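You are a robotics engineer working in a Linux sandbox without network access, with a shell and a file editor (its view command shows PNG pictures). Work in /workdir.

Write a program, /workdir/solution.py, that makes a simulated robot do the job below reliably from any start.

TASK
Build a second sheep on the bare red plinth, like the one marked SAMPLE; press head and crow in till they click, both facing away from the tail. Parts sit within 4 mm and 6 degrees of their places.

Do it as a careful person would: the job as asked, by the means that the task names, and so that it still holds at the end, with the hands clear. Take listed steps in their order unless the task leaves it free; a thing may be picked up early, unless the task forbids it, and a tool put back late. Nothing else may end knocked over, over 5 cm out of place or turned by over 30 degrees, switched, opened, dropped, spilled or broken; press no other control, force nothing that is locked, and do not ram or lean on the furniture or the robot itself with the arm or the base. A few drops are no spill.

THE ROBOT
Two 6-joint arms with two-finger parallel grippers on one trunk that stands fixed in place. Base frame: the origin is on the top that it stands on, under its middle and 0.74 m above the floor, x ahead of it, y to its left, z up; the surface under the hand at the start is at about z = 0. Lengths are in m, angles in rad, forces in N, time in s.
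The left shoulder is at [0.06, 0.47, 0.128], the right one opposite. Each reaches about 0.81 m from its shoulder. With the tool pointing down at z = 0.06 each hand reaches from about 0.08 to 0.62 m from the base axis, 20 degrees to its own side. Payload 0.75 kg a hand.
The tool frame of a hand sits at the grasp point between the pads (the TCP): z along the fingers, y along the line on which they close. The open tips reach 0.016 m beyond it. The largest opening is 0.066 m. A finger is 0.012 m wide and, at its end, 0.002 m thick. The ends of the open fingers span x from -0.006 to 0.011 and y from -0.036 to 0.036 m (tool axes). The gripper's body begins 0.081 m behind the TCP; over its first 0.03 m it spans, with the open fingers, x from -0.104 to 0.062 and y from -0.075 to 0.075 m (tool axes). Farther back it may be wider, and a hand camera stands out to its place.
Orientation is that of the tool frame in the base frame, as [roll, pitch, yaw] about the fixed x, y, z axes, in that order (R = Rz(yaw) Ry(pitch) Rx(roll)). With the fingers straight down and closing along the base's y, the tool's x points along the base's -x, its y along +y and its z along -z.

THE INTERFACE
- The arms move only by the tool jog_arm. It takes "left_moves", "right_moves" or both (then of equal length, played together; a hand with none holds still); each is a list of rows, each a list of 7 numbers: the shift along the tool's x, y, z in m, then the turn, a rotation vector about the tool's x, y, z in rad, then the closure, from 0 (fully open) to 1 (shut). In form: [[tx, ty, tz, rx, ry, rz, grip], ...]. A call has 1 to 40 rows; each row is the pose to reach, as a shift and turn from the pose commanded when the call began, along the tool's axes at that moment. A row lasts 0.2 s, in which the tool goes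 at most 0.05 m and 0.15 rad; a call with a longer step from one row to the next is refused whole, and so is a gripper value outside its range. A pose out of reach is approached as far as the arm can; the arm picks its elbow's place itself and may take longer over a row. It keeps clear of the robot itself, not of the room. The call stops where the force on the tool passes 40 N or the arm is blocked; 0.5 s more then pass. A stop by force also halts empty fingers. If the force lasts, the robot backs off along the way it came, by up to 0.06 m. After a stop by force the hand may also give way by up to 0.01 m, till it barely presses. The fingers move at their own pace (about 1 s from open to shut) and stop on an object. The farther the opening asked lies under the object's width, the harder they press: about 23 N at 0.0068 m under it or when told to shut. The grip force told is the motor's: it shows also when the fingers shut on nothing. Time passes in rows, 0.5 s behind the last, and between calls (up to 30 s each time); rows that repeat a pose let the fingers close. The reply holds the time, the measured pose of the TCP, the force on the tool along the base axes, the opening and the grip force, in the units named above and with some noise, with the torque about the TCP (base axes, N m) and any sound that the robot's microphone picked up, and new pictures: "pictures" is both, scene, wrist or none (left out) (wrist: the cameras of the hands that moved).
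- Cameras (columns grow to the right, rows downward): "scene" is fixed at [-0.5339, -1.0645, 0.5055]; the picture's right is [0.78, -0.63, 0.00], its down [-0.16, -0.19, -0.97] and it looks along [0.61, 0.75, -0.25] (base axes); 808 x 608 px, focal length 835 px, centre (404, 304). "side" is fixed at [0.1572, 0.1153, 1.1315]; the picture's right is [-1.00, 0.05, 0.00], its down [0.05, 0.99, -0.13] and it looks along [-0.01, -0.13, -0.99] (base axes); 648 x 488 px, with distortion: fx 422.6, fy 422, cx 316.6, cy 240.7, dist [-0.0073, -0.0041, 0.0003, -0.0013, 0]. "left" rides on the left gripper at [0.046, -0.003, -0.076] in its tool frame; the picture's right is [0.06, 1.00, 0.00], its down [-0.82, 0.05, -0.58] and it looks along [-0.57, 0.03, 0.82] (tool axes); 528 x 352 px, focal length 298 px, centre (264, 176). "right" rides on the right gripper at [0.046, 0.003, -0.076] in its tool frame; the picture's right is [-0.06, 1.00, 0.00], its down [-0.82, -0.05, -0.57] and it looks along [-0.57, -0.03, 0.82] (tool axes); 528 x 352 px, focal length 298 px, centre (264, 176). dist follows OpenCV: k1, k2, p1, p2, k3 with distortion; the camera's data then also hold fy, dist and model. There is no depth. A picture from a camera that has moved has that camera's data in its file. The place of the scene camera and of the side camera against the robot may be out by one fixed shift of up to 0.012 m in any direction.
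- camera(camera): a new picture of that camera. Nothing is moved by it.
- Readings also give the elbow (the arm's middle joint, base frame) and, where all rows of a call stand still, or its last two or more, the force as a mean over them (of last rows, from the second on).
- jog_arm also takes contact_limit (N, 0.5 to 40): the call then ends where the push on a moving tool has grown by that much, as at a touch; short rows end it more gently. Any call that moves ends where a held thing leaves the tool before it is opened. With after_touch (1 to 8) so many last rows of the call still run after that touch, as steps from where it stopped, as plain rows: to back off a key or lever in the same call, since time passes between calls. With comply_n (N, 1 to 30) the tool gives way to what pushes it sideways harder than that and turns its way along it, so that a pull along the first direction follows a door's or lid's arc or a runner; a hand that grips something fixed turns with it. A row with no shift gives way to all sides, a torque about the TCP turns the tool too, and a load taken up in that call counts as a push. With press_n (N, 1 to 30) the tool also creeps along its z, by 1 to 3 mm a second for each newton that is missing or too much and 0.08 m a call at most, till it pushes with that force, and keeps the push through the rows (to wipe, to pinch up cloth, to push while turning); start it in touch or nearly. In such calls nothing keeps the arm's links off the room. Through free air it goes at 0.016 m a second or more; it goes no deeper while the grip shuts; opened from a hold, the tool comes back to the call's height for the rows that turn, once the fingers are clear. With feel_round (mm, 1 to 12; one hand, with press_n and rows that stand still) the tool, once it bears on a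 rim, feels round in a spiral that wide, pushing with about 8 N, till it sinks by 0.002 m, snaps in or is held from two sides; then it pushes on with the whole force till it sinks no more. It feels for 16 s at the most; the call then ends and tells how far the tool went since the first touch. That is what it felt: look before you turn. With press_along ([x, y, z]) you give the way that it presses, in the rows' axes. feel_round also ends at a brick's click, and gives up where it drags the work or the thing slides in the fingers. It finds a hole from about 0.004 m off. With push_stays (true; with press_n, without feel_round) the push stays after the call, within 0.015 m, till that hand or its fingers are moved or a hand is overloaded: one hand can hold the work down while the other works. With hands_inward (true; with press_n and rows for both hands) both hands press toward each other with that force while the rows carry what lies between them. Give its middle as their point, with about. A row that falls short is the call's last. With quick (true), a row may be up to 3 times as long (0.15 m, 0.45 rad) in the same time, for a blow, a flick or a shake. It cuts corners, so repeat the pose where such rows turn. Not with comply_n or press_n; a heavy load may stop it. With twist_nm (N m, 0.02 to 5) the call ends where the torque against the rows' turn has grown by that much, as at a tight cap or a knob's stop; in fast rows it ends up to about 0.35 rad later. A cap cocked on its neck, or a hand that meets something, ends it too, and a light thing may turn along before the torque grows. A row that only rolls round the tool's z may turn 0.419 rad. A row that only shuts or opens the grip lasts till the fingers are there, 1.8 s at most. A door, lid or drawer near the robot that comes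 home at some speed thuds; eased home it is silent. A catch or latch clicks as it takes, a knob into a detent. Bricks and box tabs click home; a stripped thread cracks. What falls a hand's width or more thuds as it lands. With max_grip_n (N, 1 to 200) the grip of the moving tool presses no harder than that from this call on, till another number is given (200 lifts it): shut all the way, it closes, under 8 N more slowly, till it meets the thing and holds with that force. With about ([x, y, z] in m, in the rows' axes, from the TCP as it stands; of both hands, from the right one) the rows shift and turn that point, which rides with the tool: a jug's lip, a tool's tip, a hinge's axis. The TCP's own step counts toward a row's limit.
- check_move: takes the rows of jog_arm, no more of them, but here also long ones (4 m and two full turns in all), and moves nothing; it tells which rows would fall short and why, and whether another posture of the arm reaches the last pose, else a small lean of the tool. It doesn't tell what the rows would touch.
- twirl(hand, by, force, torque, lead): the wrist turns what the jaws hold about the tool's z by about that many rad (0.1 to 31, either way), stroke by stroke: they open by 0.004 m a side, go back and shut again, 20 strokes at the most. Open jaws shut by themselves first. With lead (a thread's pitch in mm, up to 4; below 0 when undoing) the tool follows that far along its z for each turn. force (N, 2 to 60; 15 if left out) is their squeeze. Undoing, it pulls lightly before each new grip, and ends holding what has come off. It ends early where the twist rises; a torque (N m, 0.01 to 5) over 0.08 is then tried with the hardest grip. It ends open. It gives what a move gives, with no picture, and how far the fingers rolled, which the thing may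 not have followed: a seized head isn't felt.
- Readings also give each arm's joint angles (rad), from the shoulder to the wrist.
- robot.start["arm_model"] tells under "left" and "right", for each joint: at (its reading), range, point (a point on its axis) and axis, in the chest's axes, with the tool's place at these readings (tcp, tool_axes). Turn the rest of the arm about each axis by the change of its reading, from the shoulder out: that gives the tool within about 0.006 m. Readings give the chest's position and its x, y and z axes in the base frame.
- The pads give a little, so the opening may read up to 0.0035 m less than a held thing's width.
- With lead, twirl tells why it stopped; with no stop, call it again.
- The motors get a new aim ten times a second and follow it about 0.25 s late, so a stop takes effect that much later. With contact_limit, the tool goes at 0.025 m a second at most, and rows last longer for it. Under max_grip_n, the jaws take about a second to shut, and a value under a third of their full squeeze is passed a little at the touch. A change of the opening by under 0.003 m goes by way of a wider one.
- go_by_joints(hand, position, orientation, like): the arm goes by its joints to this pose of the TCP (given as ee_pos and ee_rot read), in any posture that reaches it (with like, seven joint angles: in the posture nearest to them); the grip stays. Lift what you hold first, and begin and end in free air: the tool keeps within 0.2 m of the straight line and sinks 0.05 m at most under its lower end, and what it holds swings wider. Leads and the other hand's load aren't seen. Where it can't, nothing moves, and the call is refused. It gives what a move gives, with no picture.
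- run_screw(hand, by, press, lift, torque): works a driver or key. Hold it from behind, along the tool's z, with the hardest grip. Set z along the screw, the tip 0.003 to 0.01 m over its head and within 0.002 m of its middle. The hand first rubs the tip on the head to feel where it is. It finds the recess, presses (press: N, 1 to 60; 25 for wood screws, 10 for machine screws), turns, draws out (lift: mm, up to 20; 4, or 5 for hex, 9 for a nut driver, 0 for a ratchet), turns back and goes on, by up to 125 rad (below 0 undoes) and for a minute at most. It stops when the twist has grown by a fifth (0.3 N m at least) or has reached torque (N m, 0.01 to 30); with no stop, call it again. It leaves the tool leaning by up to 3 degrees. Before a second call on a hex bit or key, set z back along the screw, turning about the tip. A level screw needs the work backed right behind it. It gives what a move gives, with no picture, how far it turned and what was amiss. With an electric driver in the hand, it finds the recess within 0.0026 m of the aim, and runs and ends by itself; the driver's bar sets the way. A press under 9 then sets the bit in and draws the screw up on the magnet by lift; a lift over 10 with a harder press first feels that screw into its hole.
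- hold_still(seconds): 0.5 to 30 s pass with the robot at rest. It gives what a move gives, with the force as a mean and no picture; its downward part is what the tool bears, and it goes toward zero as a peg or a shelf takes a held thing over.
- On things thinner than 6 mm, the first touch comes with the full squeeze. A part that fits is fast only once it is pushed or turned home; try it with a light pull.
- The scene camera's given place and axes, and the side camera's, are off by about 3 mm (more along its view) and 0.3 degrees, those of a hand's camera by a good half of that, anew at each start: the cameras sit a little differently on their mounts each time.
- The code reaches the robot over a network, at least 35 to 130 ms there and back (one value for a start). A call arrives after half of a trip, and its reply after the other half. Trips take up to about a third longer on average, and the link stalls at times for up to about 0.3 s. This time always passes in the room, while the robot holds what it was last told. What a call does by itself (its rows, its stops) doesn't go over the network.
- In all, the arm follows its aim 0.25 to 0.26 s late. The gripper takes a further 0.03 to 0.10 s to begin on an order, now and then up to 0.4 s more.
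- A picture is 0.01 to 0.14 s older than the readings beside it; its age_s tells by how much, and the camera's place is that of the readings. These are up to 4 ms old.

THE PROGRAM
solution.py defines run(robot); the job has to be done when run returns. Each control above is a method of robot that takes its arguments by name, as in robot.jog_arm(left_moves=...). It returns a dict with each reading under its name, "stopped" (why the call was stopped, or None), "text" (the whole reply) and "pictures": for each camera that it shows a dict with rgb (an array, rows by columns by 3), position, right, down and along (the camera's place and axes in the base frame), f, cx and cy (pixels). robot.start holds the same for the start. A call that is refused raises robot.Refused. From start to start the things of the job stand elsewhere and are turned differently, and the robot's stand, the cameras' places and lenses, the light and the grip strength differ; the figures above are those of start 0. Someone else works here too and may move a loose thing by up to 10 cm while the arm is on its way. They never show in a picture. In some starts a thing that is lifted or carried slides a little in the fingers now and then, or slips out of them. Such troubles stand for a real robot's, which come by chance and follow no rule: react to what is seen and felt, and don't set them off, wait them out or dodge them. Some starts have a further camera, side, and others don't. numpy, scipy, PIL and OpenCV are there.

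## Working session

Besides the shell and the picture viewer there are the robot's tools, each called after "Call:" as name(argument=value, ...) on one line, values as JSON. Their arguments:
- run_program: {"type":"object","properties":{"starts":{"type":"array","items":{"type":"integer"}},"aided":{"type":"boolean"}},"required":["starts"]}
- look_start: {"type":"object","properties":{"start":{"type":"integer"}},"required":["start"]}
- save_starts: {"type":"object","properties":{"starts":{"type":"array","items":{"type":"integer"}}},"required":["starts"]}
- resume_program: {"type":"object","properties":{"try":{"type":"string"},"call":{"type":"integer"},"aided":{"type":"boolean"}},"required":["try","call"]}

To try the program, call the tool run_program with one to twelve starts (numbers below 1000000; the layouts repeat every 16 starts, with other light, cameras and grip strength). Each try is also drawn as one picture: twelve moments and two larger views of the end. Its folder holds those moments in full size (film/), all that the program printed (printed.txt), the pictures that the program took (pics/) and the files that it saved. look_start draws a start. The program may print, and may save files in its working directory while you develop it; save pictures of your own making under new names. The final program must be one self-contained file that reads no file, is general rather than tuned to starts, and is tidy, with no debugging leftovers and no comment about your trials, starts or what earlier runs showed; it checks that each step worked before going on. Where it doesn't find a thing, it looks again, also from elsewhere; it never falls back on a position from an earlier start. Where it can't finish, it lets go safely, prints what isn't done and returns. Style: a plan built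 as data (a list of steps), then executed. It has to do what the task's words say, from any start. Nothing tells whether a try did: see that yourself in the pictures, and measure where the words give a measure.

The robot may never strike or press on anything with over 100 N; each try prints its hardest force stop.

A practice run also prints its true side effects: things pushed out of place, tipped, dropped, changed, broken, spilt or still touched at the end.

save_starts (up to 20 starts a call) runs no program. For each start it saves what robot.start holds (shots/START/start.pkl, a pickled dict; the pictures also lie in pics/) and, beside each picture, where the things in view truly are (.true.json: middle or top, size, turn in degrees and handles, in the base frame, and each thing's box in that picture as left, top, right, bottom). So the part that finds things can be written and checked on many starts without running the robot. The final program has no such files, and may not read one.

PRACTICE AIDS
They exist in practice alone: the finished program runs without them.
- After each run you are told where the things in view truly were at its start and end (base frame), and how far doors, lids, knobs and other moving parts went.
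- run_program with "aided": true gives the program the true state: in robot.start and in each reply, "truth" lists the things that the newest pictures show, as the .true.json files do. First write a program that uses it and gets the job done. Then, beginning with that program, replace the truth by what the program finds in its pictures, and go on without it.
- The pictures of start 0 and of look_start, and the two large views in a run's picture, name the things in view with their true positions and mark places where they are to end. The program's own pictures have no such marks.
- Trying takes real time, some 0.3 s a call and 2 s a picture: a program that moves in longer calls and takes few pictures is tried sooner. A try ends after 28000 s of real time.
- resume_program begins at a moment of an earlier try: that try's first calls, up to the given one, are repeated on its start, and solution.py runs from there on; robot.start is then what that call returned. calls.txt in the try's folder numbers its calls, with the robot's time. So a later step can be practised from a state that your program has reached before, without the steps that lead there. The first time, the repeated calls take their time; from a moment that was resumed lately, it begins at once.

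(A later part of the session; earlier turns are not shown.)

```bash
cd /workdir; cat src/d_vision.py; cat src/c_things.py
```

```text
# ------------------------------------------------------------------ vision
# Colours are measured against the grey of the table: lightness, log(R/G), log(G/B).

COLOURS = {
    "black": ((-1, 0.55), (-0.25, 0.22), (-0.3, 0.24)),
    "hole": ((-1, 0.55), (-9, 9), (-9, 9)),
    "red": ((0.1, 9), (0.52, 9), (-0.3, 0.4)),
    "wood": ((0.25, 9), (0.08, 0.42), (0.15, 0.6)),
    "brown": ((0.08, 0.7), (0.16, 0.55), (0.07, 0.55)),
    "yellow": ((0.3, 9), (0.04, 0.45), (0.22, 9)),
    "wool": ((0.68, 9), (0.015, 0.14), (0.02, 0.2)),
    "pale": ((0.45, 9), (-0.2, 0.3), (-0.2, 0.27)),
    "dull": ((-1, 0.85), (-0.25, 0.22), (-0.3, 0.24)),
}
DARK = ("black", "hole")
SOFTNESS = {"wool": (0.1, 0.014, 0.016)}
GAZE = unit(np.array([0, -0.12, 1]))


def likeness(colour, rgb):
    logs = np.log(np.maximum(rgb, 0) + 0.03)
    features = rgb.mean(-1), logs[..., 0] - logs[..., 1], logs[..., 1] - logs[..., 2]
    like = 1
    for value, (low, high), soft in zip(features, COLOURS[colour], SOFTNESS.get(colour, (0.06, 0.04, 0.04))):
        like = like * np.clip(0.5 + np.minimum(value - low, high - value) / (4 * soft), 0, 1)
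    return like


class View:
    """A picture, balanced on the table's grey, with the camera's pose T."""

    def __init__(self, picture, T, grey=None):
        self.T, self.f = T, picture["f"]
        self.centre = np.array([picture["cx"], picture["cy"]]) - 0.5
        raw = np.asarray(picture["rgb"], np.float32)[..., :3]
        self.size = np.array(raw.shape[1::-1])
        self.grey = self.table_grey(raw, grey)
        self.rgb = raw / self.grey
        self.smooth = cv2.GaussianBlur(self.rgb, (0, 0), 0.7)
        self.free = np.ones(raw.shape[:2], np.uint8)
        self.maps, self.doubt = {}, None

    @staticmethod
    def table_grey(raw, known):
        pixels = cv2.blur(raw, (3, 3))[::4, ::4].reshape(-1, 3) + 1
        light, tint = pixels.mean(1), np.diff(np.log(pixels))
        typical = np.zeros(2) if known is None else np.diff(np.log(known))
        bright = light > 0.45 * np.percentile(light, 90)
        for width in (0.25, 0.12, 0.06) if known is None else (0.06,):
            plain = bright & (np.abs(tint - typical).max(1) < width)
            if plain.sum() < 300:
                return np.full(3, 130, np.float32) if known is None else known
            typical = np.median(tint[plain], axis=0)
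        return np.median(pixels[plain], axis=0).astype(np.float32)

    def project(self, points):
        """Pixels of points given in the camera's frame."""
        return points[..., :2] / np.maximum(points[..., 2:], 0.002) * self.f + self.centre

    @property
    def line(self):
        return self.T[:3, :3] @ GAZE

    def read(self, image, pixels):
        """Nearest values of a one-channel image; 0 outside the picture."""
        inside = ((pixels > 0) & (pixels < self.size - 1)).all(-1)
        u = np.rint(pixels * inside[..., None]).astype(np.intp)
        return image[u[..., 1], u[..., 0]] * inside

    def paint(self, image, solid, T, value):
        """Fill in the outline of a solid whose pose in the camera's frame is T."""
        points = apply(T, solid.points)
        if points[:, 2].min() > 0.002:
            outline = cv2.convexHull(self.project(points).clip(-4000, 4000).astype(np.float32))
            cv2.fillConvexPoly(image, np.rint(outline * 8).astype(np.int32), value, shift=3)

    def like(self, colour):
        if colour not in self.maps:
            self.maps[colour] = likeness(colour, self.smooth).astype(np.float32)
        return self.maps[colour]


@dataclass
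class Edges:
    """Contour samples: model points, outward normals and places in the picture, colours."""
    points: np.ndarray
    normals: np.ndarray
    pixels: np.ndarray
    colours: np.ndarray


def contour(shape, T, view, others=()):
    """The visible colour borders of a shape whose pose in the camera's frame is T."""
    found = []
    for solid in shape.solids:
        seen = apply(T, solid.points)
        if solid.colour == "other" or seen[:, 2].min() < 0.01:
            continue
        uv = view.project(seen)
        ring = cv2.convexHull(uv.astype(np.float32), returnPoints=False)[:, 0]
        sides = uv[np.roll(ring, -1)] - uv[ring]
        ends = np.r_[0, norm(sides).cumsum()]
        n = int(np.clip(ends[-1] / 3.5, 6, 220))
        along = (np.arange(n) + 0.5) / n * ends[-1]
        k = np.searchsorted(ends, along) - 1
        t = ((along - ends[k]) / (ends[k + 1] - ends[k]))[:, None]
        points = solid.points[ring[k]] * (1 - t) + solid.points[np.roll(ring, -1)[k]] * t
        found.append((points, unit(sides[k, ::-1] * [1, -1]), np.full(n, solid.colour, "U8")))
    if not found:
        return Edges(np.zeros((0, 3)), np.zeros((0, 2)), np.zeros((0, 2)), np.zeros(0, "U8"))
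    points, normals, colours = (np.concatenate(c) for c in zip(*found))
    seen = apply(T, points)
    pixels = view.project(seen)
    keep = np.ones(len(points), bool)
    for step in (-2, 3):
        keep &= view.read(view.free, pixels + step * normals) > 0
    beyond = np.c_[(pixels + 2 * normals - view.centre) / view.f, np.ones(len(points))] * 3
    for owner, place in [(shape, T), *others]:
        back = inv(place)
        for solid in owner.solids:
            if solid.colour != "hole":
                keep[keep] = ~solid.hides(back[:3, 3], apply(back, seen[keep]))
            same = keep & ((colours == solid.colour) | np.isin(colours, DARK) & (solid.colour in DARK))
            keep[same] = ~solid.hides(back[:3, 3], apply(back, beyond[same]))
    return Edges(points[keep], normals[keep], pixels[keep], colours[keep])


def find_edges(view, edges, reach):
    """For each sample the offset of the matching edge along its normal, and its strength."""
    steps = np.arange(-reach - 4, reach + 2.6, 0.5)
    grid = (edges.pixels[:, None] + steps[:, None] * edges.normals[:, None]).astype(np.float32)
    line = cv2.remap(view.smooth, grid, None, cv2.INTER_LINEAR, borderMode=cv2.BORDER_REPLICATE)
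    deeper, inside, outside = line[:, :-11], line[:, 3:-8], line[:, 11:]
    after, before = line[:, 8:-3], line[:, 6:-5]
    sharp, fits = norm(after - before) / 3 ** 0.5, np.zeros(inside.shape[:2])
    for colour in set(edges.colours):
        k = edges.colours == colour
        fits[k] = likeness(colour, inside[k])
        if colour in DARK:
            sharp[k] = (after[k].max(-1) - before[k].max(-1)).clip(0)
            fits[k] = np.maximum.reduce([fits[k], likeness(colour, deeper[k]), 0.6 * likeness("dull", inside[k])])
        elif colour == "wool":
            fits[k] = np.maximum(fits[k], 0.5 * likeness("pale", deeper[k]))
        else:
            fits[k] *= 1 - 0.8 * likeness(colour, outside[k])
    steps = steps[7:-4]
    strength = (fits * sharp / (0.3 + np.minimum(inside.mean(-1), outside.mean(-1))))[:, 1:-1]
    strength *= (sharp[:, 1:-1] >= sharp[:, :-2]) & (sharp[:, 1:-1] > sharp[:, 2:])
    strength *= view.read(view.free, grid[:, 8:-5])
    best = (np.sqrt(strength) * np.exp(-0.5 * (steps[1:-1] / reach) ** 2)).argmax(1)
    rows = np.arange(len(best))
    a, b, c = (sharp[rows, best + i] for i in range(3))
    offset = steps[best + 1] + 0.25 * ((c - a) / np.maximum(2 * b - a - c, 1e-6)).clip(-1, 1)
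    return offset, np.clip(strength[rows, best] / 0.06 - 0.3, 0, 1)


def edge_equations(shape, T, view, reach, others=()):
    """Normal equations for a nudge of T; also the samples' colours and how well each fits."""
    edges = contour(shape, T, view, others)
    if len(edges.points) < 4:
        return np.zeros((6, 6)), np.zeros(6), edges.colours, np.zeros(len(edges.colours))
    offset, weight = find_edges(view, edges, reach)
    seen = apply(T, edges.points)
    push = np.c_[edges.normals, -(edges.normals * seen[:, :2]).sum(1) / seen[:, 2]] * view.f / seen[:, 2:]
    push = push @ T[:3, :3]
    J = np.c_[np.cross(edges.points, push), push]
    matches = weight * (np.abs(offset) < 1.3)
    weight = weight / (1 + (offset / (0.25 * reach)) ** 2) / (0.6 + 0.25 * reach) ** 2
    # The whole outline may look a little fat or thin, which says nothing of its distance.
    swelling = 0.2 + 0.25 * MM * view.f / seen[:, 2].mean()
    common = J.T @ weight / (weight.sum() + swelling ** -2)
    H = J.T @ (J * weight[:, None]) - np.outer(common, J.T @ weight)
    return H, J.T @ (weight * offset) - common * (weight @ offset), edges.colours, matches


def spread(degrees, millimetres):
    """A 6 x 6 covariance of a nudge."""
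    return np.diag(np.r_[np.ones(3) * degrees * DEG, np.ones(3) * millimetres * MM] ** 2)


def carry(T):
    """Takes a nudge of A to the equal nudge of A @ T."""
    R, p = T[:3, :3].T, T[:3, 3]
    return np.block([[R, np.zeros((3, 3))], [-R @ np.cross(np.eye(3), p), R]])


def level_spread(T, degrees, millimetres):
    """The covariance of a nudge of T, given along the base's axes."""
    A = carry(pose(T[:3, :3]))
    return A @ spread(np.array(degrees), np.array(millimetres)) @ A.T


@dataclass
class Sighting:
    """A thing's pose in the frame of one view's camera, and what the edges there say of it."""
    view: View
    T: np.ndarray
    H: np.ndarray
    g: np.ndarray
    colours: np.ndarray
    matches: np.ndarray


@dataclass
class Fit:
    T: np.ndarray
    sightings: list

    def matched(self, colour=None):
        return sum(s.matches[(s.colours == colour) | (colour is None)].sum() for s in self.sightings)

    def share(self, colour=None):
        samples = sum(((s.colours == colour) | (colour is None)).sum() for s in self.sightings)
        return self.matched(colour) / (samples + 6)

    @property
    def support(self):
        return self.share()

    @property
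    def merit(self):
        return self.support * self.matched() ** 0.5


def fit_pose(shape, T, views, doubt, reaches=(10, 6, 4, 3, 2, 2), others=(), first=None):
    """Refine the pose T of a shape on its edges in some views; doubt is T's covariance."""
    start, T = T, T if first is None else first
    own, prior = [np.zeros(6) for _ in views], np.linalg.inv(doubt)
    for reach in reaches:
        H, g = prior.copy(), prior @ between(T, start)
        sightings, gains = [], []
        for view, extra in zip(views, own):
            back = inv(view.T)
            seen = nudge(back @ T, extra)
            s = Sighting(view, seen, *edge_equations(shape, seen, view, reach, [(o, back @ P) for o, P in others]))
            A = carry(back @ T)
            K = np.linalg.inv(s.H + np.linalg.inv(A @ view.doubt @ A.T))
            pull = s.g + s.H @ extra
            H, g = H + s.H - s.H @ K @ s.H, g + pull - s.H @ K @ pull
            sightings.append(s)
            gains.append((K, pull))
        step = np.linalg.solve(H, g)
        own = [K @ (pull - s.H @ step) for s, (K, pull) in zip(sightings, gains)]
        T = nudge(T, step)
    for s, extra in zip(sightings, own):
        seen = nudge(inv(s.view.T) @ T, extra)
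        s.T, s.g = seen, s.g - s.H @ between(s.T, seen)
    return Fit(T, sightings)


def colour_scores(skin, Rs, ps, views, maps):
    """For many poses: the picture area whose colour they explain, less the area they get wrong."""
    points, normals, kinds = skin
    total = np.zeros(len(Rs))
    for view, layers in zip(views, maps):
        R = (view.T[:3, :3].T @ Rs).transpose(0, 2, 1).astype(np.float32)
        seen = points @ R + ((ps - view.T[:3, 3]) @ view.T[:3, :3]).astype(np.float32)[:, None]
        depth = seen[..., 2].clip(0.03)
        area = (-np.einsum("nmk,nmk->nm", normals @ R, seen)).clip(0) / depth ** 3
        u, v = ((seen[..., k] / depth * view.f + view.centre[k] + 0.5).clip(0, view.size[k] - 1).astype(np.intp)
                for k in (0, 1))
        total += (area * layers[kinds, v, u]).sum(1)
    return total


def propose(shape, colour, view, mask, orientations, floor_at, rng):
    """For each orientation a place at which some spot of the shape lies on a spot of its colour in the view.

    With floor_at the shape may lie in any way and on other things; without, it stands on the bench.
    """
    rows, columns = np.nonzero((view.like(colour) > 0.6) * mask)
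    if len(rows) < 60:
        return np.zeros((0, 3))
    picks = rng.integers(len(rows), size=len(orientations))
    rays = np.c_[(np.c_[columns, rows][picks] - view.centre) / view.f, np.ones(len(picks))] @ view.T[:3, :3].T
    points, _, colours = shape.skin(shape.radius / 8)
    anchors = np.einsum("nij,nj->ni", orientations, rng.choice(points[colours == colour], len(picks)))

    def places(heights):
        reach = (heights + anchors[:, 2] - view.T[2, 3]) / rays[:, 2].clip(max=-0.05)
        return view.T[:3, 3] + reach[:, None] * rays - anchors

    lifts = np.zeros(len(picks))
    if floor_at:
        lifts = -(orientations[:, 2] @ shape.points[::3].T).min(1)
        lifts[::2] += floor_at(places(lifts + 0.03))[::2]
    return places(lifts)


def sift(shape, Rs, ps, views, masks, freedom, count, rng):
    """From many poses, a few distinct ones at which the shape's colours lie best on those in the views."""
    points, normals, colours = shape.skin(shape.radius / 8)
    keep = np.isin(colours, list(COLOURS))
    names, kinds = np.unique(colours[keep], return_inverse=True)
    skin = points[keep].astype(np.float32), normals[keep].astype(np.float32), kinds
    maps = [np.array([(2 * view.like(name) - 1) * mask for name in names]) for view, mask in zip(views, masks)]
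    for kept, size in ((4 * count, 1), (3 * count, 0.7), (2 * count, 0.45), (2 * count, 0.3), (count, 0)):
        if not len(Rs):
            return []
        scores = np.concatenate([colour_scores(skin, Rs[k:k + 1000], ps[k:k + 1000], views, maps)
                                 for k in range(0, len(Rs), 1000)])
        middles, best = ps + Rs @ shape.middle, []
        while len(best) < kept and scores.max() > 0:
            k = scores.argmax()
            best.append(k)
            alike = (norm(middles - middles[k]) < 0.4 * shape.radius) & ((Rs * Rs[k]).sum((1, 2)) > 2.7)
            scores[alike] = 0
        if size == 0 or not best:
            return [pose(Rs[k], ps[k]) for k in best]
        jitter = rng.normal(size=(len(best) * 50, 6)) * size * freedom
        jitter[::50] = 0
        Rs = turn(jitter[:, :3] * 0.2) @ Rs[best].repeat(50, 0)
        ps = middles[best].repeat(50, 0) + jitter[:, 3:] * 0.1 * shape.radius - Rs @ shape.middle


# ------------------------------------------------------------------ things
# Head and crow have their origin where the peg begins; x is the way they face.

PLINTH_TOP, RACK_TOP, BODY_TOP, BELLY = 40, 28, 60, 85
LEG_LENGTH, LEG_DEPTH, RACK_FLOOR, PEG_LENGTH = 80, 20, 8, 14
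LEG_HOLES = [(31, 12.5), (31, -12.5), (-31, 12.5), (-31, -12.5)]
RACK_HOLES = [(26, 26), (26, -26), (-26, 26), (-26, -26)]
SOCKETS = {"head": 33, "crow": -24}

PEG = lathe("wood", [(2.8, -PEG_LENGTH), (4, 1.2 - PEG_LENGTH), (4, 0.5)])
HEAD = Shape([
    PEG,
    lathe("black", [(10.9, 0), (10.9, 22)]),
    ellipsoid("black", (12, 0, 28), (24.8, 12.8, 14), ry(17.5 * DEG)),
    *[ellipsoid("black", (-4, side * 18, 33), (5.4, 9.8, 2.4), rx(-side * 25.5 * DEG)) for side in (-1, 1)],
    ellipsoid("wool", (0, 0, 42), (11, 11, 6))])
CROW = Shape([
    PEG,
    lathe("brown", [(8, 0), (8, 4)]),
    lathe("brown", [(3, 1), (3, 24)]),
    ellipsoid("black", (-2, 0, 26), (22.9, 9, 11.5), ry(-21.7 * DEG)),
    ellipsoid("black", (16, 0, 39.8), (8.45, 8.45, 8.45)),
    lathe("yellow", [(3.3, 0), (0.1, 12)], (24, 0, 40), ry(90 * DEG)),
    box("black", (-14.7, 14.7), (-2.9, 2.9), (-4, 4), (-30.5, 0, 17.5), ry(-22.9 * DEG))])
LEG = Shape([lathe("black", [(3.9, 0), (5, 1.2), (5, LEG_LENGTH - 1.2), (3.9, LEG_LENGTH)])])
BODY = Shape([
    pillow("wool", [(52.6, 23.8, 0), (58.3, 26.9, 8), (60.8, 28.2, 19), (61.3, 28.5, 30),
                    (60.8, 28.2, 41), (58.3, 26.9, 52), (52.6, 23.8, BODY_TOP)], 3.42),
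    ellipsoid("wool", (-63.6, 0, 33.7), (9.3, 7.9, 13)),
    *[hole(x, 0, BODY_TOP, 5.25) for x in SOCKETS.values()], *[hole(x, y, 0, 5.5) for x, y in LEG_HOLES]])
PLINTH = Shape([box("red", (-90, 90), (-55, 55), (0, PLINTH_TOP)),
                *[hole(x, y, PLINTH_TOP, 5) for x, y in LEG_HOLES]])
RACK = Shape([box("wood", (-45, 45), (-45, 45), (0, RACK_TOP)), *[hole(x, y, RACK_TOP, 5.5) for x, y in RACK_HOLES]])
BLOCK = Shape([box("wood", (-70, 70), (-30, 30), (0, 24)), *[hole(x, 0, 24, 4) for x in (-45, 45)]])
LANTERN = Shape([lathe("black", [(82, 0), (82, 22)]), lathe("black", [(78, 150), (78, 163)]),
                 lathe("other", [(72, 22), (72, 150)]), lathe("other", [(74, 163), (74, 190), (20, 229)])])


def leg_seat(k):
    return shift(*np.r_[LEG_HOLES[k], PLINTH_TOP - LEG_DEPTH] * MM)


def socket(name):
    return shift(SOCKETS[name] * MM, 0, BODY_TOP * MM)


BODY_SEAT = shift(z=BELLY * MM)
BODY_FLIPS = [pose(rz(np.pi)), *[pose(half(np.pi), UP * BODY_TOP * MM) for half in (rx, ry)]]
SAMPLE = Shape([solid.moved(T) for shape, T in [
    (PLINTH, shift()), *[(LEG, leg_seat(k)) for k in range(4)], (BODY, BODY_SEAT),
    (HEAD, BODY_SEAT @ socket("head")), (CROW, BODY_SEAT @ socket("crow"))]
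    for solid in shape.solids if solid.colour not in ("hole", "wood")])

# The robot's own fixed parts, in the base frame.
SHOULDERS = {"left": np.array([0.06, 0.47, 0.128]), "right": np.array([0.06, -0.47, 0.128])}
TRUNK = Shape([
    lathe("other", [(45, 0), (45, 35), (30, 95)]),
    lathe("other", [(24, 0), (24, 560)], (0, 0, 70), ry(-20 * DEG)),
    *[lathe("other", profile, (x / MM, y / MM, 0)) for x, y, _ in SHOULDERS.values()
      for profile in ([(108, 0), (108, 15)], [(66, 0), (72, 130), (60, 185)])]])

# The bench's fittings, measured from the rack that is fixed to it.
WALLS = np.array([0.43, 0.325])
FITTINGS = Shape([
    Solid("other", [(x, y, z) for x, z in ((258, 0), (430, 0), (430, 270), (365, 270)) for y in (-885, -455)]),
    lathe("other", [(35, 0), (35, 128)], (40, -745, 0))])


@functools.cache
def fingers(gap):
    """The tapered fingers, in the tool's frame, at an opening in mm."""
    return Shape([Solid("black", [(x, side * (gap / 2 + y), z) for z, xs, ys in
                                  ((16.4, (-1.5, 8.5), (0, 1.8)), (-30, (-16.8, 17.8), (3.9, 21.8)))
                                  for x in xs for y in ys]) for side in (-1, 1)])


@functools.cache
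def knuckles(gap):
    return Shape([Solid("black", [(x, side * (gap / 2 + y), z) for z, xs, ys in
                                  ((-30, (-18, 19), (2.5, 22)), (-47, (-26, 29), (3, 25)),
                                   (-58, (-28, 30), (3, 25)), (-85, (-20, 20), (3, 25)))
                                  for x in xs for y in ys]) for side in (-1, 1)])


PALM = Shape([box("other", (-24, 24), (-79, 79), (-116, -77)), box("other", (-36, 36), (-42, 42), (-235, -77)),
              box("other", (20, 66), (-20, 20), (-120, -64)), box("other", (-116, -20), (-29, 29), (-150, -84))])
PAD, FINGERTIP = np.array([3.5, 0, 11]) * MM, 16.4 * MM
```

```bash
cd /workdir/ex; export OMP_NUM_THREADS=1; python rp.py 024_start79 329 337 6
```

```text
c329 crow* s=0.77/145 m=0.79 [-0.   0.6  1.1] [ 0.  -0.2  0. ]
c331 plinth s=0.38/67 m=0.64 [ 0.  -0.1 -0.7] [-1.1 -2.   1.8]
c334 search plinth s=0.90/244 m=0.60 at [373. 106.  20.] tilt 0
c337 plinth s=0.36/67 m=0.65 [ 0.1 -0.1  0.6] [-1.6 -2.   3. ]
```

```bash
cd /workdir; cat src/e_arm.py; cat src/g_space.py; cat src/h_grips.py
```

```text
# -------------------------------------------------------------------- arms

UPPER_ARM, FOREARM, HAND, CRANK = 0.3059, 0.3, 0.1997, 0.1959
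JOINT_LOW = np.array([-2.9, -0.9, 0.4, -2.85, 0.3, -2.95])
JOINT_HIGH = np.array([2.9, 1.17, 2.75, 2.85, 2.13, 2.95])
DOWN = np.diag([-1.0, 1.0, -1.0])
RUN_UP = np.array([0.6, 1.2, 0.7, 0.6, 0.6, 0.6]) * DEG
WIDE = 66


def skeleton(hand, q):
    """Elbow, wrist and tool pose at the joint angles q."""
    elbow = SHOULDERS[hand] + (rz(q[0]) @ ry(q[1] + CRANK))[:, 2] * UPPER_ARM
    R = rz(q[0]) @ ry(q[1] + q[2])
    wrist = elbow + R[:, 2] * FOREARM
    R = R @ rz(q[3]) @ ry(q[4]) @ rz(q[5])
    return elbow, wrist, pose(R, wrist + R[:, 2] * HAND)


def joints_for(hand, T):
    """Joint angles for a tool pose; the elbow's is out of range where the pose is out of reach."""
    w = T[:3, 3] - HAND * T[:3, 2] - SHOULDERS[hand]
    bend = np.arccos(np.clip((w @ w - UPPER_ARM ** 2 - FOREARM ** 2) / (2 * UPPER_ARM * FOREARM), -1, 1))
    lean = np.arctan2(np.hypot(*w[:2]), w[2]) - np.arctan2(FOREARM * np.sin(bend), UPPER_ARM + FOREARM * np.cos(bend))
    waist = np.arctan2(w[1], w[0])
    M = (rz(waist) @ ry(lean + bend)).T @ T[:3, :3]
    return np.array([waist, lean - CRANK, bend + CRANK, np.arctan2(M[1, 2], M[0, 2]),
                     np.arccos(np.clip(M[2, 2], -1, 1)), np.arctan2(M[2, 1], -M[2, 0])])


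def joint_room(q):
    return np.minimum(q - JOINT_LOW, JOINT_HIGH - q).min()


def shoulder_load(q):
    """The torque of the arm's weight on the shoulder, in N m."""
    fore = q[1] + q[2]
    lean = np.cos(fore) * np.cos(q[3]) * np.sin(q[4]) + np.sin(fore) * np.cos(q[4])
    return 5.76 * np.sin(q[1] + CRANK) + 3.62 * np.sin(fore) + 0.69 * lean


def trailing(q, way):
    """How far each joint rests from its command after turning one way or the other."""
    load = shoulder_load(q)
    return DEG * np.where(way > 0, [-0.2, 0.08 * load - 0.2, 0, -0.22, -0.3, -0.2],
                          [0.2, 0.29 * load + 0.6, 1, 0.21, 0.22, 0.24])


class Arm:
    """One arm. Poses are true ones: the readings put right by the calibration in errors."""

    def __init__(self, robot, hand):
        self.robot, self.hand = robot, hand
        self.errors, self.clicked, self.shunned = np.zeros(7), False, []
        self.read(robot.start)
        self.command, self.aim, self.way, self.trim = self.q, self.q, np.zeros(6), np.zeros((2, 6))
        self.synced, self.grip, self.reluctance = False, 0.0, 0.0 if hand == "left" else 0.3
        picture = robot.start["pictures"][hand]
        camera = pose(np.column_stack([picture[k] for k in ("right", "down", "along")]), picture["position"])
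        self.mount = inv(self.reading) @ pose(turn(rotvec(camera[:3, :3])), camera[:3, 3])
        self.nominal_mount, self.mount_support = self.mount, 0.3
        self.grey, self.load, self.held_by = None, None, None

    def read(self, reply):
        self.reply = reply
        R = Rotation.from_euler("xyz", reply[self.hand + "_ee_rot"]).as_matrix()
        self.reading = pose(R, reply[self.hand + "_ee_pos"])
        self.q = joints_for(self.hand, self.reading)
        self.gap = reply[self.hand + "_finger_gap"] / MM
        self.force = np.array(reply[self.hand + "_contact_force"])
        self.clicked |= bool(re.search(r"heard:.*(snap|click)", reply["text"]))

    def tool_at(self, q, errors=None):
        return skeleton(self.hand, q + self.offsets(q, errors))[2]

    def offsets(self, q, errors=None):
        errors = self.errors if errors is None else errors
        return errors[:6] + np.array([0, errors[6] * (shoulder_load(q) - 6), 0, 0, 0, 0])

    @property
    def tool(self):
        return self.tool_at(self.q)

    def joints(self, T):
        """The readings at which the tool is at T; the elbow is never straight, since it could fold the wrong way."""
        q = joints_for(self.hand, T)
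        q -= self.offsets(q)
        q[2] = max(q[2], JOINT_LOW[2] - 0.02)
        return q

    @contextlib.contextmanager
    def trying(self, q):
        """A posture at which something goes wrong is shunned from then on."""
        try:
            yield
        except Setback:
            self.shunned.append(q)
            raise

    def dislike(self, q):
        return sum(2 * max(0.0, 1 - np.abs(q - other).max() / 0.5) for other in self.shunned)

    def slack(self):
        """Aim at the present posture; gives the command at which no joint pushes either way."""
        self.aim, self.way = self.q, np.zeros(6)
        return self.q - (trailing(self.q, np.ones(6)) + trailing(self.q, -np.ones(6))) / 2

    def relax(self):
        self.send(self.in_rows(self.command, self.slack(), 0.012))

    def sync(self):
        """Make the commanded pose a known one; the arm must be in free air."""
        self.command = self.slack()
        T, like = skeleton(self.hand, self.command)[2], list(self.reply[self.hand + "_joint angles"])
        like[1], like[3] = self.command[1:3].tolist()
        self.call("go_by_joints", hand=self.hand, position=T[:3, 3].tolist(),
                  orientation=Rotation.from_matrix(T[:3, :3]).as_euler("xyz").tolist(), like=like)
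        self.synced = True

    def call(self, control, **arguments):
        try:
            self.read(getattr(self.robot, control)(**arguments))
        except self.robot.Refused as refusal:
            raise Setback(f"the {self.hand} arm refused a move: {refusal}") from refusal
        if self.reply["stopped"]:
            self.slack()
            self.command, self.synced = self.q, False
            raise Setback(f"the {self.hand} arm was stopped: {self.reply['stopped']}")
        if "out of reach" in self.reply["text"]:
            self.command, self.synced = self.slack(), False
            raise Setback(f"the {self.hand} arm fell short")

    def send(self, commands, **options):
        """Play joint commands as rows."""
        for first in range(0, len(commands), 40):
            batch, origin = commands[first:first + 40], skeleton(self.hand, self.command)[2]
            steps = [between(origin, skeleton(self.hand, q)[2]) for q in batch]
            rows = [[*v[3:].tolist(), *v[:3].tolist(), self.grip] for v in steps]
            self.call("jog_arm", **{self.hand + "_moves": rows}, pictures="none", **options)
            self.command = batch[-1]

    def follow(self, route, pace=0.04):
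        """Take the joints through the route, commanding each ahead by as much as it trails."""
        commands, aim, way = [self.command], self.aim, self.way
        for goal in route:
            step = goal - aim
            turning = (np.sign(step) != way) & ((np.abs(step) > 0.08 * DEG) | (way == 0))
            way = np.where(turning, np.where(step > 0, 1, -1), way)
            ahead = np.where(way > 0, *self.trim)
            if turning[:3].any() and pace < 0.03:
                commands += self.in_rows(commands[-1], aim - trailing(aim, way) - ahead, 0.04)
            aim = np.where(step * way > 0, goal, aim)
            commands += self.in_rows(commands[-1], aim - trailing(aim, way) - ahead, pace)
        self.send(commands[1:])
        self.aim, self.way = aim, way

    def in_rows(self, a, b, pace):
        for n in itertools.count(1):
            marks = np.linspace(a, b, n + 1)
            poses = [skeleton(self.hand, q)[2] for q in marks]
            steps = np.array([between(A, B) for A, B in zip(poses, poses[1:])])
            if norm(steps[:, 3:]).max() < pace and norm(steps[:, :3]).max() < 0.14 and np.abs(b - a).max() < 0.25 * n:
                return list(marks[1:])

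    def line(self, A, B, spacing=0.01):
        """Joint angles along the straight way from pose A to pose B."""
        v = between(A, B)
        n = int(max(norm(v[3:]) / spacing, norm(v[:3]) / 0.08)) + 1
        return [self.joints(nudge(A, v * k / n)) for k in range(1, n + 1)]

    @property
    def target(self):
        return self.tool_at(self.aim)

    def slide(self, T, pace=0.012):
        self.follow(self.line(self.target, T), pace)

    def arrive(self, T, back, point=PAD, within=0.7 * MM, tries=6):
        """Reach T from the direction back, so that a point on the tool is on that line.

        Joints stick on small steps, so every one of them gets a run-up.
        """
        goal = self.joints(T)
        lead = self.joints(shift(*back * 0.008) @ T) - goal
        lead = np.where(lead < 0, -1, 1) * np.maximum(np.abs(lead), RUN_UP)
        for attempt in range(tries):
            self.follow([goal + lead * share for share in (1, 0.65, 0.35, 0.15, 0.05, 0)], 0.025)
            miss = apply(self.tool, point) - apply(T, point)
            slack = 1 + 0.2 * attempt
            if norm(np.cross(miss, back)) < within * slack and abs(miss @ back) < 3 * within * slack:
                break
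            error = (self.q - goal).clip(-0.6 * DEG, 0.6 * DEG)
            self.trim += np.array([lead < 0, lead > 0]) * error / (1.3 + 0.5 * attempt)
        return miss

    def heave(self, height):
        """Raise the tool a little by the shoulder alone, so that it can't dip first; a click ends it."""
        goal = self.tool[2, 3] + height
        for _ in range(10):
            if self.tool[2, 3] < goal and not self.clicked:
                self.follow([self.aim - np.array([0, 0.3 * DEG, 0, 0, 0, 0])])

    @property
    def holds(self):
        return self.gap > self.held_by.width * 0.6 - 1.5

    def open(self, gap=WIDE):
        self.set_grip(1 - gap / WIDE)

    def set_grip(self, grip, **options):
        self.grip = float(np.clip(grip, 0, 1))
        self.send([self.command], **options)

    def snap(self):
        view = View(self.robot.camera(camera=self.hand)["pictures"][self.hand], self.tool @ self.mount, self.grey)
        view.arm, view.q, view.gap = self, self.q, round(self.gap, 1)
        return view

    def mask(self, view, solids, border):
        view.free[:] = 1
        for solid in solids:
            view.paint(view.free, solid, inv(self.mount), 0)
        view.free = cv2.erode(view.free, np.ones((border, border), np.uint8))

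    def mask_fingers(self, view):
        self.mask(view, fingers(view.gap).solids + knuckles(view.gap).solids, 5)

    def fit_mount(self, view):
        """Find where the camera sits from the outline of the fingers."""
        self.mask(view, knuckles(view.gap).solids, 31)
        still, view.T, view.doubt = view.T, np.eye(4), spread(0.001, 0.01)
        fits = [fit_pose(fingers(view.gap), inv(self.nominal_mount), [view], spread(0.17, 1.7),
                         (8, 6, 4, 3, 2, 2), first=inv(shift(x * MM, y * MM) @ self.nominal_mount))
                for x in (0, -2.5, 2.5) for y in (0, -2.5, 2.5)]
        best = max(fits, key=lambda fit: fit.support)
        if best.support > self.mount_support:
            self.mount, self.mount_support = inv(best.T), best.support
        view.T = still


# ------------------------------------------------------------- free space

MARGIN = 0.02
PARKING = {"left": pose(DOWN, (0.33, 0.41, 0.32)), "right": pose(DOWN, (0.33, -0.47, 0.32))}


@functools.cache
def hand_balls(gap):
    """Balls that cover the hand, in the tool's frame: their centres and radii."""
    centres, radii = [], []
    for shape, spacing, radius in ((fingers(1), 0.0025, 0), (knuckles(1), 0.006, 0.002), (PALM, 0.012, 0.005)):
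        points = np.vstack([shape.skin(spacing)[0], shape.points])
        if shape is not PALM:
            points[:, 1] += np.sign(points[:, 1]) * (gap - 1) / 2 * MM
        centres.append(points)
        radii.append(np.full(len(points), float(radius)))
    return np.vstack(centres), np.concatenate(radii)


def link_balls(hand, q):
    """Balls that cover the arm from the crank of the upper arm to the hand."""
    elbow, wrist, T = skeleton(hand, q)
    crank = SHOULDERS[hand] + (rz(q[0]) @ ry(q[1]))[:, 2] * 0.3
    centres = np.vstack([crank, np.linspace(elbow, wrist, 9), wrist + 0.04 * T[:3, 2]])
    return centres, np.r_[0.035, 0.045, 0.03, 0.03, 0.03, 0.03, 0.04, 0.042, 0.045, 0.045, 0.045]


@functools.cache
def parked_arm(hand):
    centres, radii = link_balls(hand, joints_for(hand, PARKING[hand]))
    tool = apply(PARKING[hand], np.vstack([PALM.points, fingers(WIDE).points]))
    forearm = (centres[:, None] + radii[:, None, None] * sphere_points(30)).reshape(-1, 3)
    return Shape([Solid("other", points / MM) for points in (tool, forearm)])


class Space:
    """The room round one arm while the other is parked, with the spared things left out."""

    def __init__(self, world, arm, spared=(), floor=0.0):
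        self.arm, self.corner, self.floor = arm, world.corner, floor
        self.things = [t for t in world.things if t not in spared and t.on is not arm]
        found = [(thing.shape, thing.pose) for thing in self.things]
        found += [(parked_arm(other.hand), shift()) for other in world.arms if other is not arm]
        self.obstacles = [(shape, inv(T)) for shape, T in found]
        self.middles = np.array([apply(T, shape.middle) for shape, T in found])
        self.radii = np.array([shape.radius for shape, _ in found])

    def balls_clearance(self, centres, radii, horizon):
        low, high = (centres - radii[:, None]).min(0), (centres + radii[:, None]).max(0)
        least = min(horizon, *(self.corner - high[:2]), low[2] - self.floor)
        for k in np.nonzero(norm(self.middles - self.middles.clip(low, high)) < self.radii + horizon)[0]:
            shape, back = self.obstacles[k]
            least = min(least, shape.clearance(apply(back, centres), radii, horizon))
        return least

    def thing_clearance(self, shape, T, horizon=MARGIN):
        points = shape.skin(shape.radius / 14)[0]
        return self.balls_clearance(apply(T, points), np.zeros(len(points)), horizon)

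    def clearance(self, q, gap=None, horizon=MARGIN, laden=True):
        """How far arm, hand and load are from everything, at the joint readings q."""
        q = q + self.arm.offsets(q)
        T, load = skeleton(self.arm.hand, q)[2], self.arm.load
        centres, radii = hand_balls(round(self.arm.gap if gap is None else gap))
        return min(self.balls_clearance(apply(T, centres), radii, horizon),
                   self.balls_clearance(*link_balls(self.arm.hand, q), horizon),
                   self.thing_clearance(load.shape, T @ load.T, horizon) if load and laden else horizon)

    def reaches(self, T, gap, horizon=MARGIN, laden=False):
        """The hand's clearance at a tool pose; negative also where that is out of reach."""
        q = self.arm.joints(T)
        return self.clearance(q, gap, horizon, laden) if joint_room(q) > 0.03 else -1

    def raised(self, q, height, back=0.0):
        """Joint angles with the tool drawn back and lifted to a height, as far as the joints allow."""
        T = self.arm.tool_at(q) @ shift(z=-back)
        T[2, 3] = max(T[2, 3], height)
        return self.arm.joints(T).clip(JOINT_LOW + (0.02, 0.02, 0.12, 0.02, 0.02, 0.02), JOINT_HIGH - 0.02)

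    def detours(self, a, b):
        yield []
        heights = [self.arm.tool_at(q)[2, 3] for q in (a, b)]
        for rise in (0, 0.04, 0.09, 0.15, 0.22):
            top = max(heights) + rise
            middle = [self.raised((a + b) / 2, top)]
            yield middle
            for backs in ((0, 0), (0.06, 0), (0, 0.06), (0.06, 0.06)):
                first, last = ([self.raised(q, z + (top - z) * t, back) for t in (0.01 if back else 0.5, 1)]
                               for q, z, back in zip((a, b), heights, backs))
                yield first + last[::-1]
                yield first + middle + last[::-1]
        rng = np.random.default_rng(0)
        for attempt in range(200):
            size = (0.1 + attempt / 200) * np.array([0.5, 0.4, 0.4, 0.6, 0.6, 0.6])
            first, last = ([self.raised(q, z + rng.uniform(0, 0.05), rng.uniform(0, 0.08)),
                            self.raised(q + size * rng.normal(size=6), z + rng.uniform(0.05, 0.25))]
                           for q, z in zip((a, b), heights))
            yield first + last[::-1]

    def route(self, a, b):
        """Joint angles that lead from a to b with a margin, which tapers toward close ends."""
        if joint_room(b) < 0 or self.clearance(b) < 0:
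            raise Setback(f"no room for the {self.arm.hand} arm")
        ends = [(self.arm.tool_at(q)[:3, 3], self.clearance(q) - 2 * MM) for q in (a, b)]

        def clear(q, taper):
            place = self.arm.tool_at(q)[:3, 3]
            margins = [min(room + taper * norm(place - p), 5 * MM + 0.6 * taper * norm(place - p)) for p, room in ends]
            return self.clearance(q) >= min(0.9 * MARGIN, *margins)

        for taper, tries in ((0.2, 51), (0.05, 51), (0.1, None)):
            for vias in itertools.islice(self.detours(a, b), tries):
                marks = np.vstack([np.linspace(p, q, 2 + int(np.abs(q - p) @ [40, 40, 30, 15, 15, 8]))
                                   for p, q in zip([a, *vias], [*vias, b])])
                if all(clear(q, taper) for q in marks[np.argsort(np.arange(len(marks)) * 0.382 % 1)]):
                    return [q for q in vias for _ in range(2)] + [b]
        raise Setback(f"no free way for the {self.arm.hand} arm")

    def hidden(self, eye, points, spared):
        """The share of the points that the things, but for the spared ones, hide from an eye."""
        covered = np.zeros(len(points), bool)
        for thing, (shape, back) in itertools.zip_longest(self.things, self.obstacles):
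            seen = apply(back, eye), apply(back, points)
            for solid in () if thing in spared else shape.solids:
                covered |= solid.hides(*seen)
        return covered.mean()

    def viewpoint(self, points, distance, spared=(), apart_from=(), lowest=0.0):
        """The cost and joint angles of a clear view of the points, from a direction unlike the given ones."""
        arm, target, options = self.arm, points.mean(0), []
        ray = arm.mount[:3, :3] @ GAZE
        for azimuth, tilt, far in itertools.product(np.arange(24) * 15, range(-40, 31, 10), (1, 1.25)):
            R = rz(azimuth * DEG) @ ry(-tilt * DEG) @ DOWN
            T = pose(R, target - R @ (arm.mount[:3, 3] + far * distance * ray))
            q, line = arm.joints(T), R @ ray
            if joint_room(q) > 0.06 and T[2, 3] > lowest:
                likeness_of_views = sum(max(0, 0.7 - angle(line, other)) for other in apart_from)
                cost = 0.15 * np.abs(q - arm.q) @ [2, 2, 2, 1, 1, 0.7] + angle(line, -UP) ** 2 + far
                options.append((cost + 4 * likeness_of_views + arm.dislike(q), q, apply(T, arm.mount[:3, 3])))
        best, best_cost = None, np.inf
        for cost, q, eye in sorted(options, key=lambda option: option[0]):
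            if cost < best_cost and self.clearance(q) >= MARGIN:
                cost += 4 * self.hidden(eye, points, spared)
                if cost < best_cost:
                    best, best_cost = q, cost
        return best_cost, best


# ------------------------------------------------------------------- grips

@dataclass
class Grip:
    """The tool's pose in a thing's frame; the thing's width there and the opening to come with, in mm."""
    T: np.ndarray
    width: float
    opening: float
    cost: float = 0.0


def pinch(centre, R):
    """The tool pose with the pads on a centre, given in mm, pointing down the z axis of R."""
    return pose(R @ DOWN, np.array(centre) * MM - R @ DOWN @ PAD)


def round_grips(T, frame, width, slopes, cost=0.0):
    """Grips across the z axis of a frame on a thing at T; the slope is the tool's from that axis.

    With a slope over 0 the camera is on the side to which the axis points.
    """
    up = (T @ frame)[2, :3]
    level = np.arctan2(up[1], up[0])
    sides = np.arange(24) * 15 if abs(up[2]) > 0.85 else np.add.outer((0, 180), (-24, -12, 0, 12, 24)).ravel()
    for side, slope in itertools.product(sides, slopes):
        R = rz(level + side * DEG) @ ry(slope * DEG)
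        if up @ R[:, 2] > 0.3:
            for play, shallow, extra in ((14, 1.5, 0), (9, 1.5, 0.2), (9, 3.5, 0.6)):
                yield Grip(frame @ pinch(shallow * R[:, 2], R), width, width + play, cost + extra)


def top_grips(centre, width, opening, slopes=(0, 10, -10, 20, -20), axes=np.eye(3)):
    """Grips from above that close along a thing's y axis."""
    for side, slope in itertools.product((0, np.pi), slopes):
        yield Grip(pinch(centre, axes @ rz(side) @ ry(slope * DEG)), width, opening, abs(slope) / 30)


def fitting_grips(name, T):
    """Grips on a part at T that leave it free to go into its place."""
    if name == "body":
        for x in (0, 8, -8):
            yield from (replace(g, cost=g.cost + abs(x) / 20) for g in top_grips((x, 0, 35), 57, WIDE))
            for side in (-1, 1):
                yield from top_grips((x, side * 4, 30), 60, WIDE, axes=rx(-side * np.pi / 2))
    elif name == "leg":
        for slope in (0, -12, 50, 60, 68):
            yield from round_grips(T, shift(z=66 * MM), 10, [slope], abs(slope) / 40)
    else:
        for height in {"head": (8, 10), "crow": (2, 3.5)}[name]:
            yield from round_grips(T, shift(z=height * MM), {"head": 22, "crow": 16}[name], range(0, 91, 5))


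def turning_grips(name):
    """Grips from above on head or crow, also askew for places that are far off."""
    centre, width, opening = {"head": ((14, 0, 28), 25.5, 40), "crow": ((-1, 0, 27), 18, 34)}[name]
    for askew in (0, 14, -14):
        for grip in top_grips(centre, width, opening, (0, 10, -10, 20, -20, 30, -30), rx(askew * DEG)):
            yield replace(grip, cost=grip.cost + abs(askew) / 10)


def carrying_grips(name, T):
    """Grips that only serve to move a part at T."""
    if name == "body":
        yield from fitting_grips(name, T)
        return
    waists = {"leg": [((0, 0, z), 0, 10, abs(z - 40) / 50) for z in (14, 40, 66)],
              "head": [((0, 0, 9), 0, 22, 0), ((14, 0, 27.4), 107.5, 26.5, 0.1), ((0, 0, -8), 0, 8, 0.4)],
              "crow": [((0, 0, 2), 0, 16, 0), ((-14, 0, 21.2), 68.3, 20.5, 0.2), ((-37, 0, 14.8), 67.1, 8, 0.4),
                       ((0, 0, -8), 0, 8, 0.4), ((16, 0, 39.8), 50, 17, 0.6)]}
    for centre, pitch, width, cost in waists[name]:
        yield from round_grips(T, pose(ry(pitch * DEG), np.array(centre) * MM), width, range(-170, 181, 10), cost)


def centred(T, grip):
    """Where a thing at T in the tool's frame gets to as the fingers shut on it."""
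    G = T @ grip.T
    centre = apply(G, PAD)
    axis = np.cross(G[:3, 1], (0, 1, 0))
    return shift(centre[0], 0, centre[2]) @ pose(turn(axis)) @ shift(*-centre) @ T


# ---------------------------------------------------------------- choosing

STANDOFF = 0.045


def effort(arm, q):
    """The cost of a posture: more near the joints' ends and far from the present one."""
    room = joint_room(q)
    return 3 * max(0.0, 0.3 - room) + 0.03 * np.abs(q - arm.q).sum() + arm.dislike(q) if room > 0.05 else np.inf


def crowding(space, poses, enough=1 * MM):
    """The cost of passing some tool poses, each with its opening: more where there is little room."""
    room = 8 * MM
    for T, gap in poses:
        room = min(room, space.reaches(T, gap, 8 * MM))
        if room < enough:
            return np.inf
    return 2 * MM / max(room, 0.7 * MM) - 0.25


def way_in(T, grip, rise=0.04):
    """The tool poses and openings on the way to a grip at T, and up from it."""
    return [(T, grip.width + 5), (T, grip.opening), (T @ shift(z=-0.012), grip.opening),
            (T @ shift(z=-0.025), grip.opening), (T @ shift(z=-STANDOFF), WIDE), (shift(z=rise) @ T, grip.opening)]


def floor_under(thing):
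    """The bench's height as it is seen at a thing that lies on it."""
    return thing.bottom if abs(thing.bottom) < 5 * MM else 0.0


def best_goal(world, arm, thing, grip, held, goals, enough=1 * MM):
    """The cost and pose of the best of the goals for a thing that lies at held in the tool."""
    space, best = Space(world, arm, [thing]), (np.inf, None)
    options = [(cost + effort(arm, arm.joints(goal @ inv(held))), goal) for goal, cost in goals]
    for cost, goal in sorted(options, key=lambda option: option[0]):
        if cost >= best[0]:
            break
        T = goal @ inv(held)
        poses = [shift(z=z) @ T for z in (0, 0.02, 0.045, 0.09)] + [T @ shift(z=-back) for back in (0.02, STANDOFF)]
        cost += crowding(space, [(P, grip.opening) for P in poses], enough)
        if cost < best[0] and space.thing_clearance(thing.shape, shift(z=0.022) @ goal, 3 * MM) > 0:
            best = cost, goal
    return best


def best_grip(world, thing, grips, goals, enough=1 * MM):
    """The cost, arm and grip with which a thing is best taken to one of the goals."""
    spaces = {arm: Space(world, arm, floor=floor_under(thing)) for arm in world.arms}
    outlook = min((cost for _, cost in goals), default=0) + 0.5
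    queue = []
    for k, (grip, arm) in enumerate(itertools.product(grips, world.arms)):
        cost = grip.cost + arm.reluctance + effort(arm, arm.joints(thing.pose @ grip.T)) + outlook
        heapq.heappush(queue, (cost, k, 0, arm, grip))
    while queue and queue[0][0] < np.inf:
        cost, k, stage, arm, grip = heapq.heappop(queue)
        if stage == 0:
            cost += crowding(spaces[arm], way_in(thing.pose @ grip.T, grip), enough)
        elif stage == 1:
            cost += best_goal(world, arm, thing, grip, inv(grip.T), goals)[0] - outlook
        else:
            return cost, arm, grip
        heapq.heappush(queue, (cost, k, stage + 1, arm, grip))
    return np.inf, None, None


def best_turn(world, thing, height):
    """The arm and grip with which a part is best turned ahead in its socket, and the turn that will remain."""
    yaw, lift, options = heading(thing.misfit), shift(z=height - thing.misfit[2, 3]), []
    for grip, arm, share in itertools.product(turning_grips(thing.name), world.arms, (1, 0.5, 0.25)):
        arc = [thing.pose @ grip.T]
        arc += [lift @ thing.pose @ pose(rz(-yaw * share * t)) @ grip.T for t in np.linspace(0, 1, 7)]
        joints = np.array([arm.joints(T) for T in arc])
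        if np.abs(np.diff(joints, axis=0)).max() < 1:
            cost = grip.cost + arm.reluctance + 4 * (1 - share) + max(effort(arm, q) for q in joints)
            options.append((cost, arm, grip, arc, yaw * (1 - share)))
    spaces = {arm: (Space(world, arm), Space(world, arm, [thing])) for arm in world.arms}
    for cost, arm, grip, arc, rest in sorted(options, key=lambda option: option[0]):
        passed = [(T, grip.opening) for T in arc + [arc[-1] @ shift(z=-STANDOFF)]]
        if cost + crowding(spaces[arm][0], way_in(arc[0], grip, 0)) + crowding(spaces[arm][1], passed) < np.inf:
            return arm, grip, rest
    raise Setback(f"no way to turn the {thing.name}")


def free_spots(world, thing, orientations=None):
    """Goals on the bench at which a part lies in the open, within the left arm's reach."""
    with world.foreseeing(thing):
        space, spots = Space(world, world.arms[0], [thing], floor=-1), []
    for x, y in itertools.product(np.arange(0.12, 0.56, 0.025), np.arange(-0.16, 0.42, 0.025)):
        near, high = (space.balls_clearance(np.array([[x, y, z]]), np.zeros(1), 0.13) for z in (0.01, 0.14))
        reach, way = (norm(place[:2] - (x, y)) for place in (SHOULDERS["left"], thing.middle))
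        if near > thing.shape.radius + 0.005 and reach > 0.24 and way > 0.03:
            spots.append((15 * max(0, 0.08 - near) + 10 * (0.13 - high) + 8 * max(0, reach - 0.52) + way, x, y))
    chosen = []
    for cost, x, y in sorted(spots):
        if all(np.hypot(x - a, y - b) > 0.07 for _, a, b in chosen):
            chosen.append((cost, x, y))
    goals = []
    for R, k in itertools.product(orientations or RESTS[thing.name][:1 if thing is world.body else 2], range(12)):
        R = rz(k * np.pi / 6) @ R
        middle, lift = R @ thing.shape.middle, 2 * MM - (thing.shape.points @ R[2]).min()
        goals += [(pose(R, (x - middle[0], y - middle[1], lift)), cost) for cost, x, y in chosen[:10]]
    return goals
```

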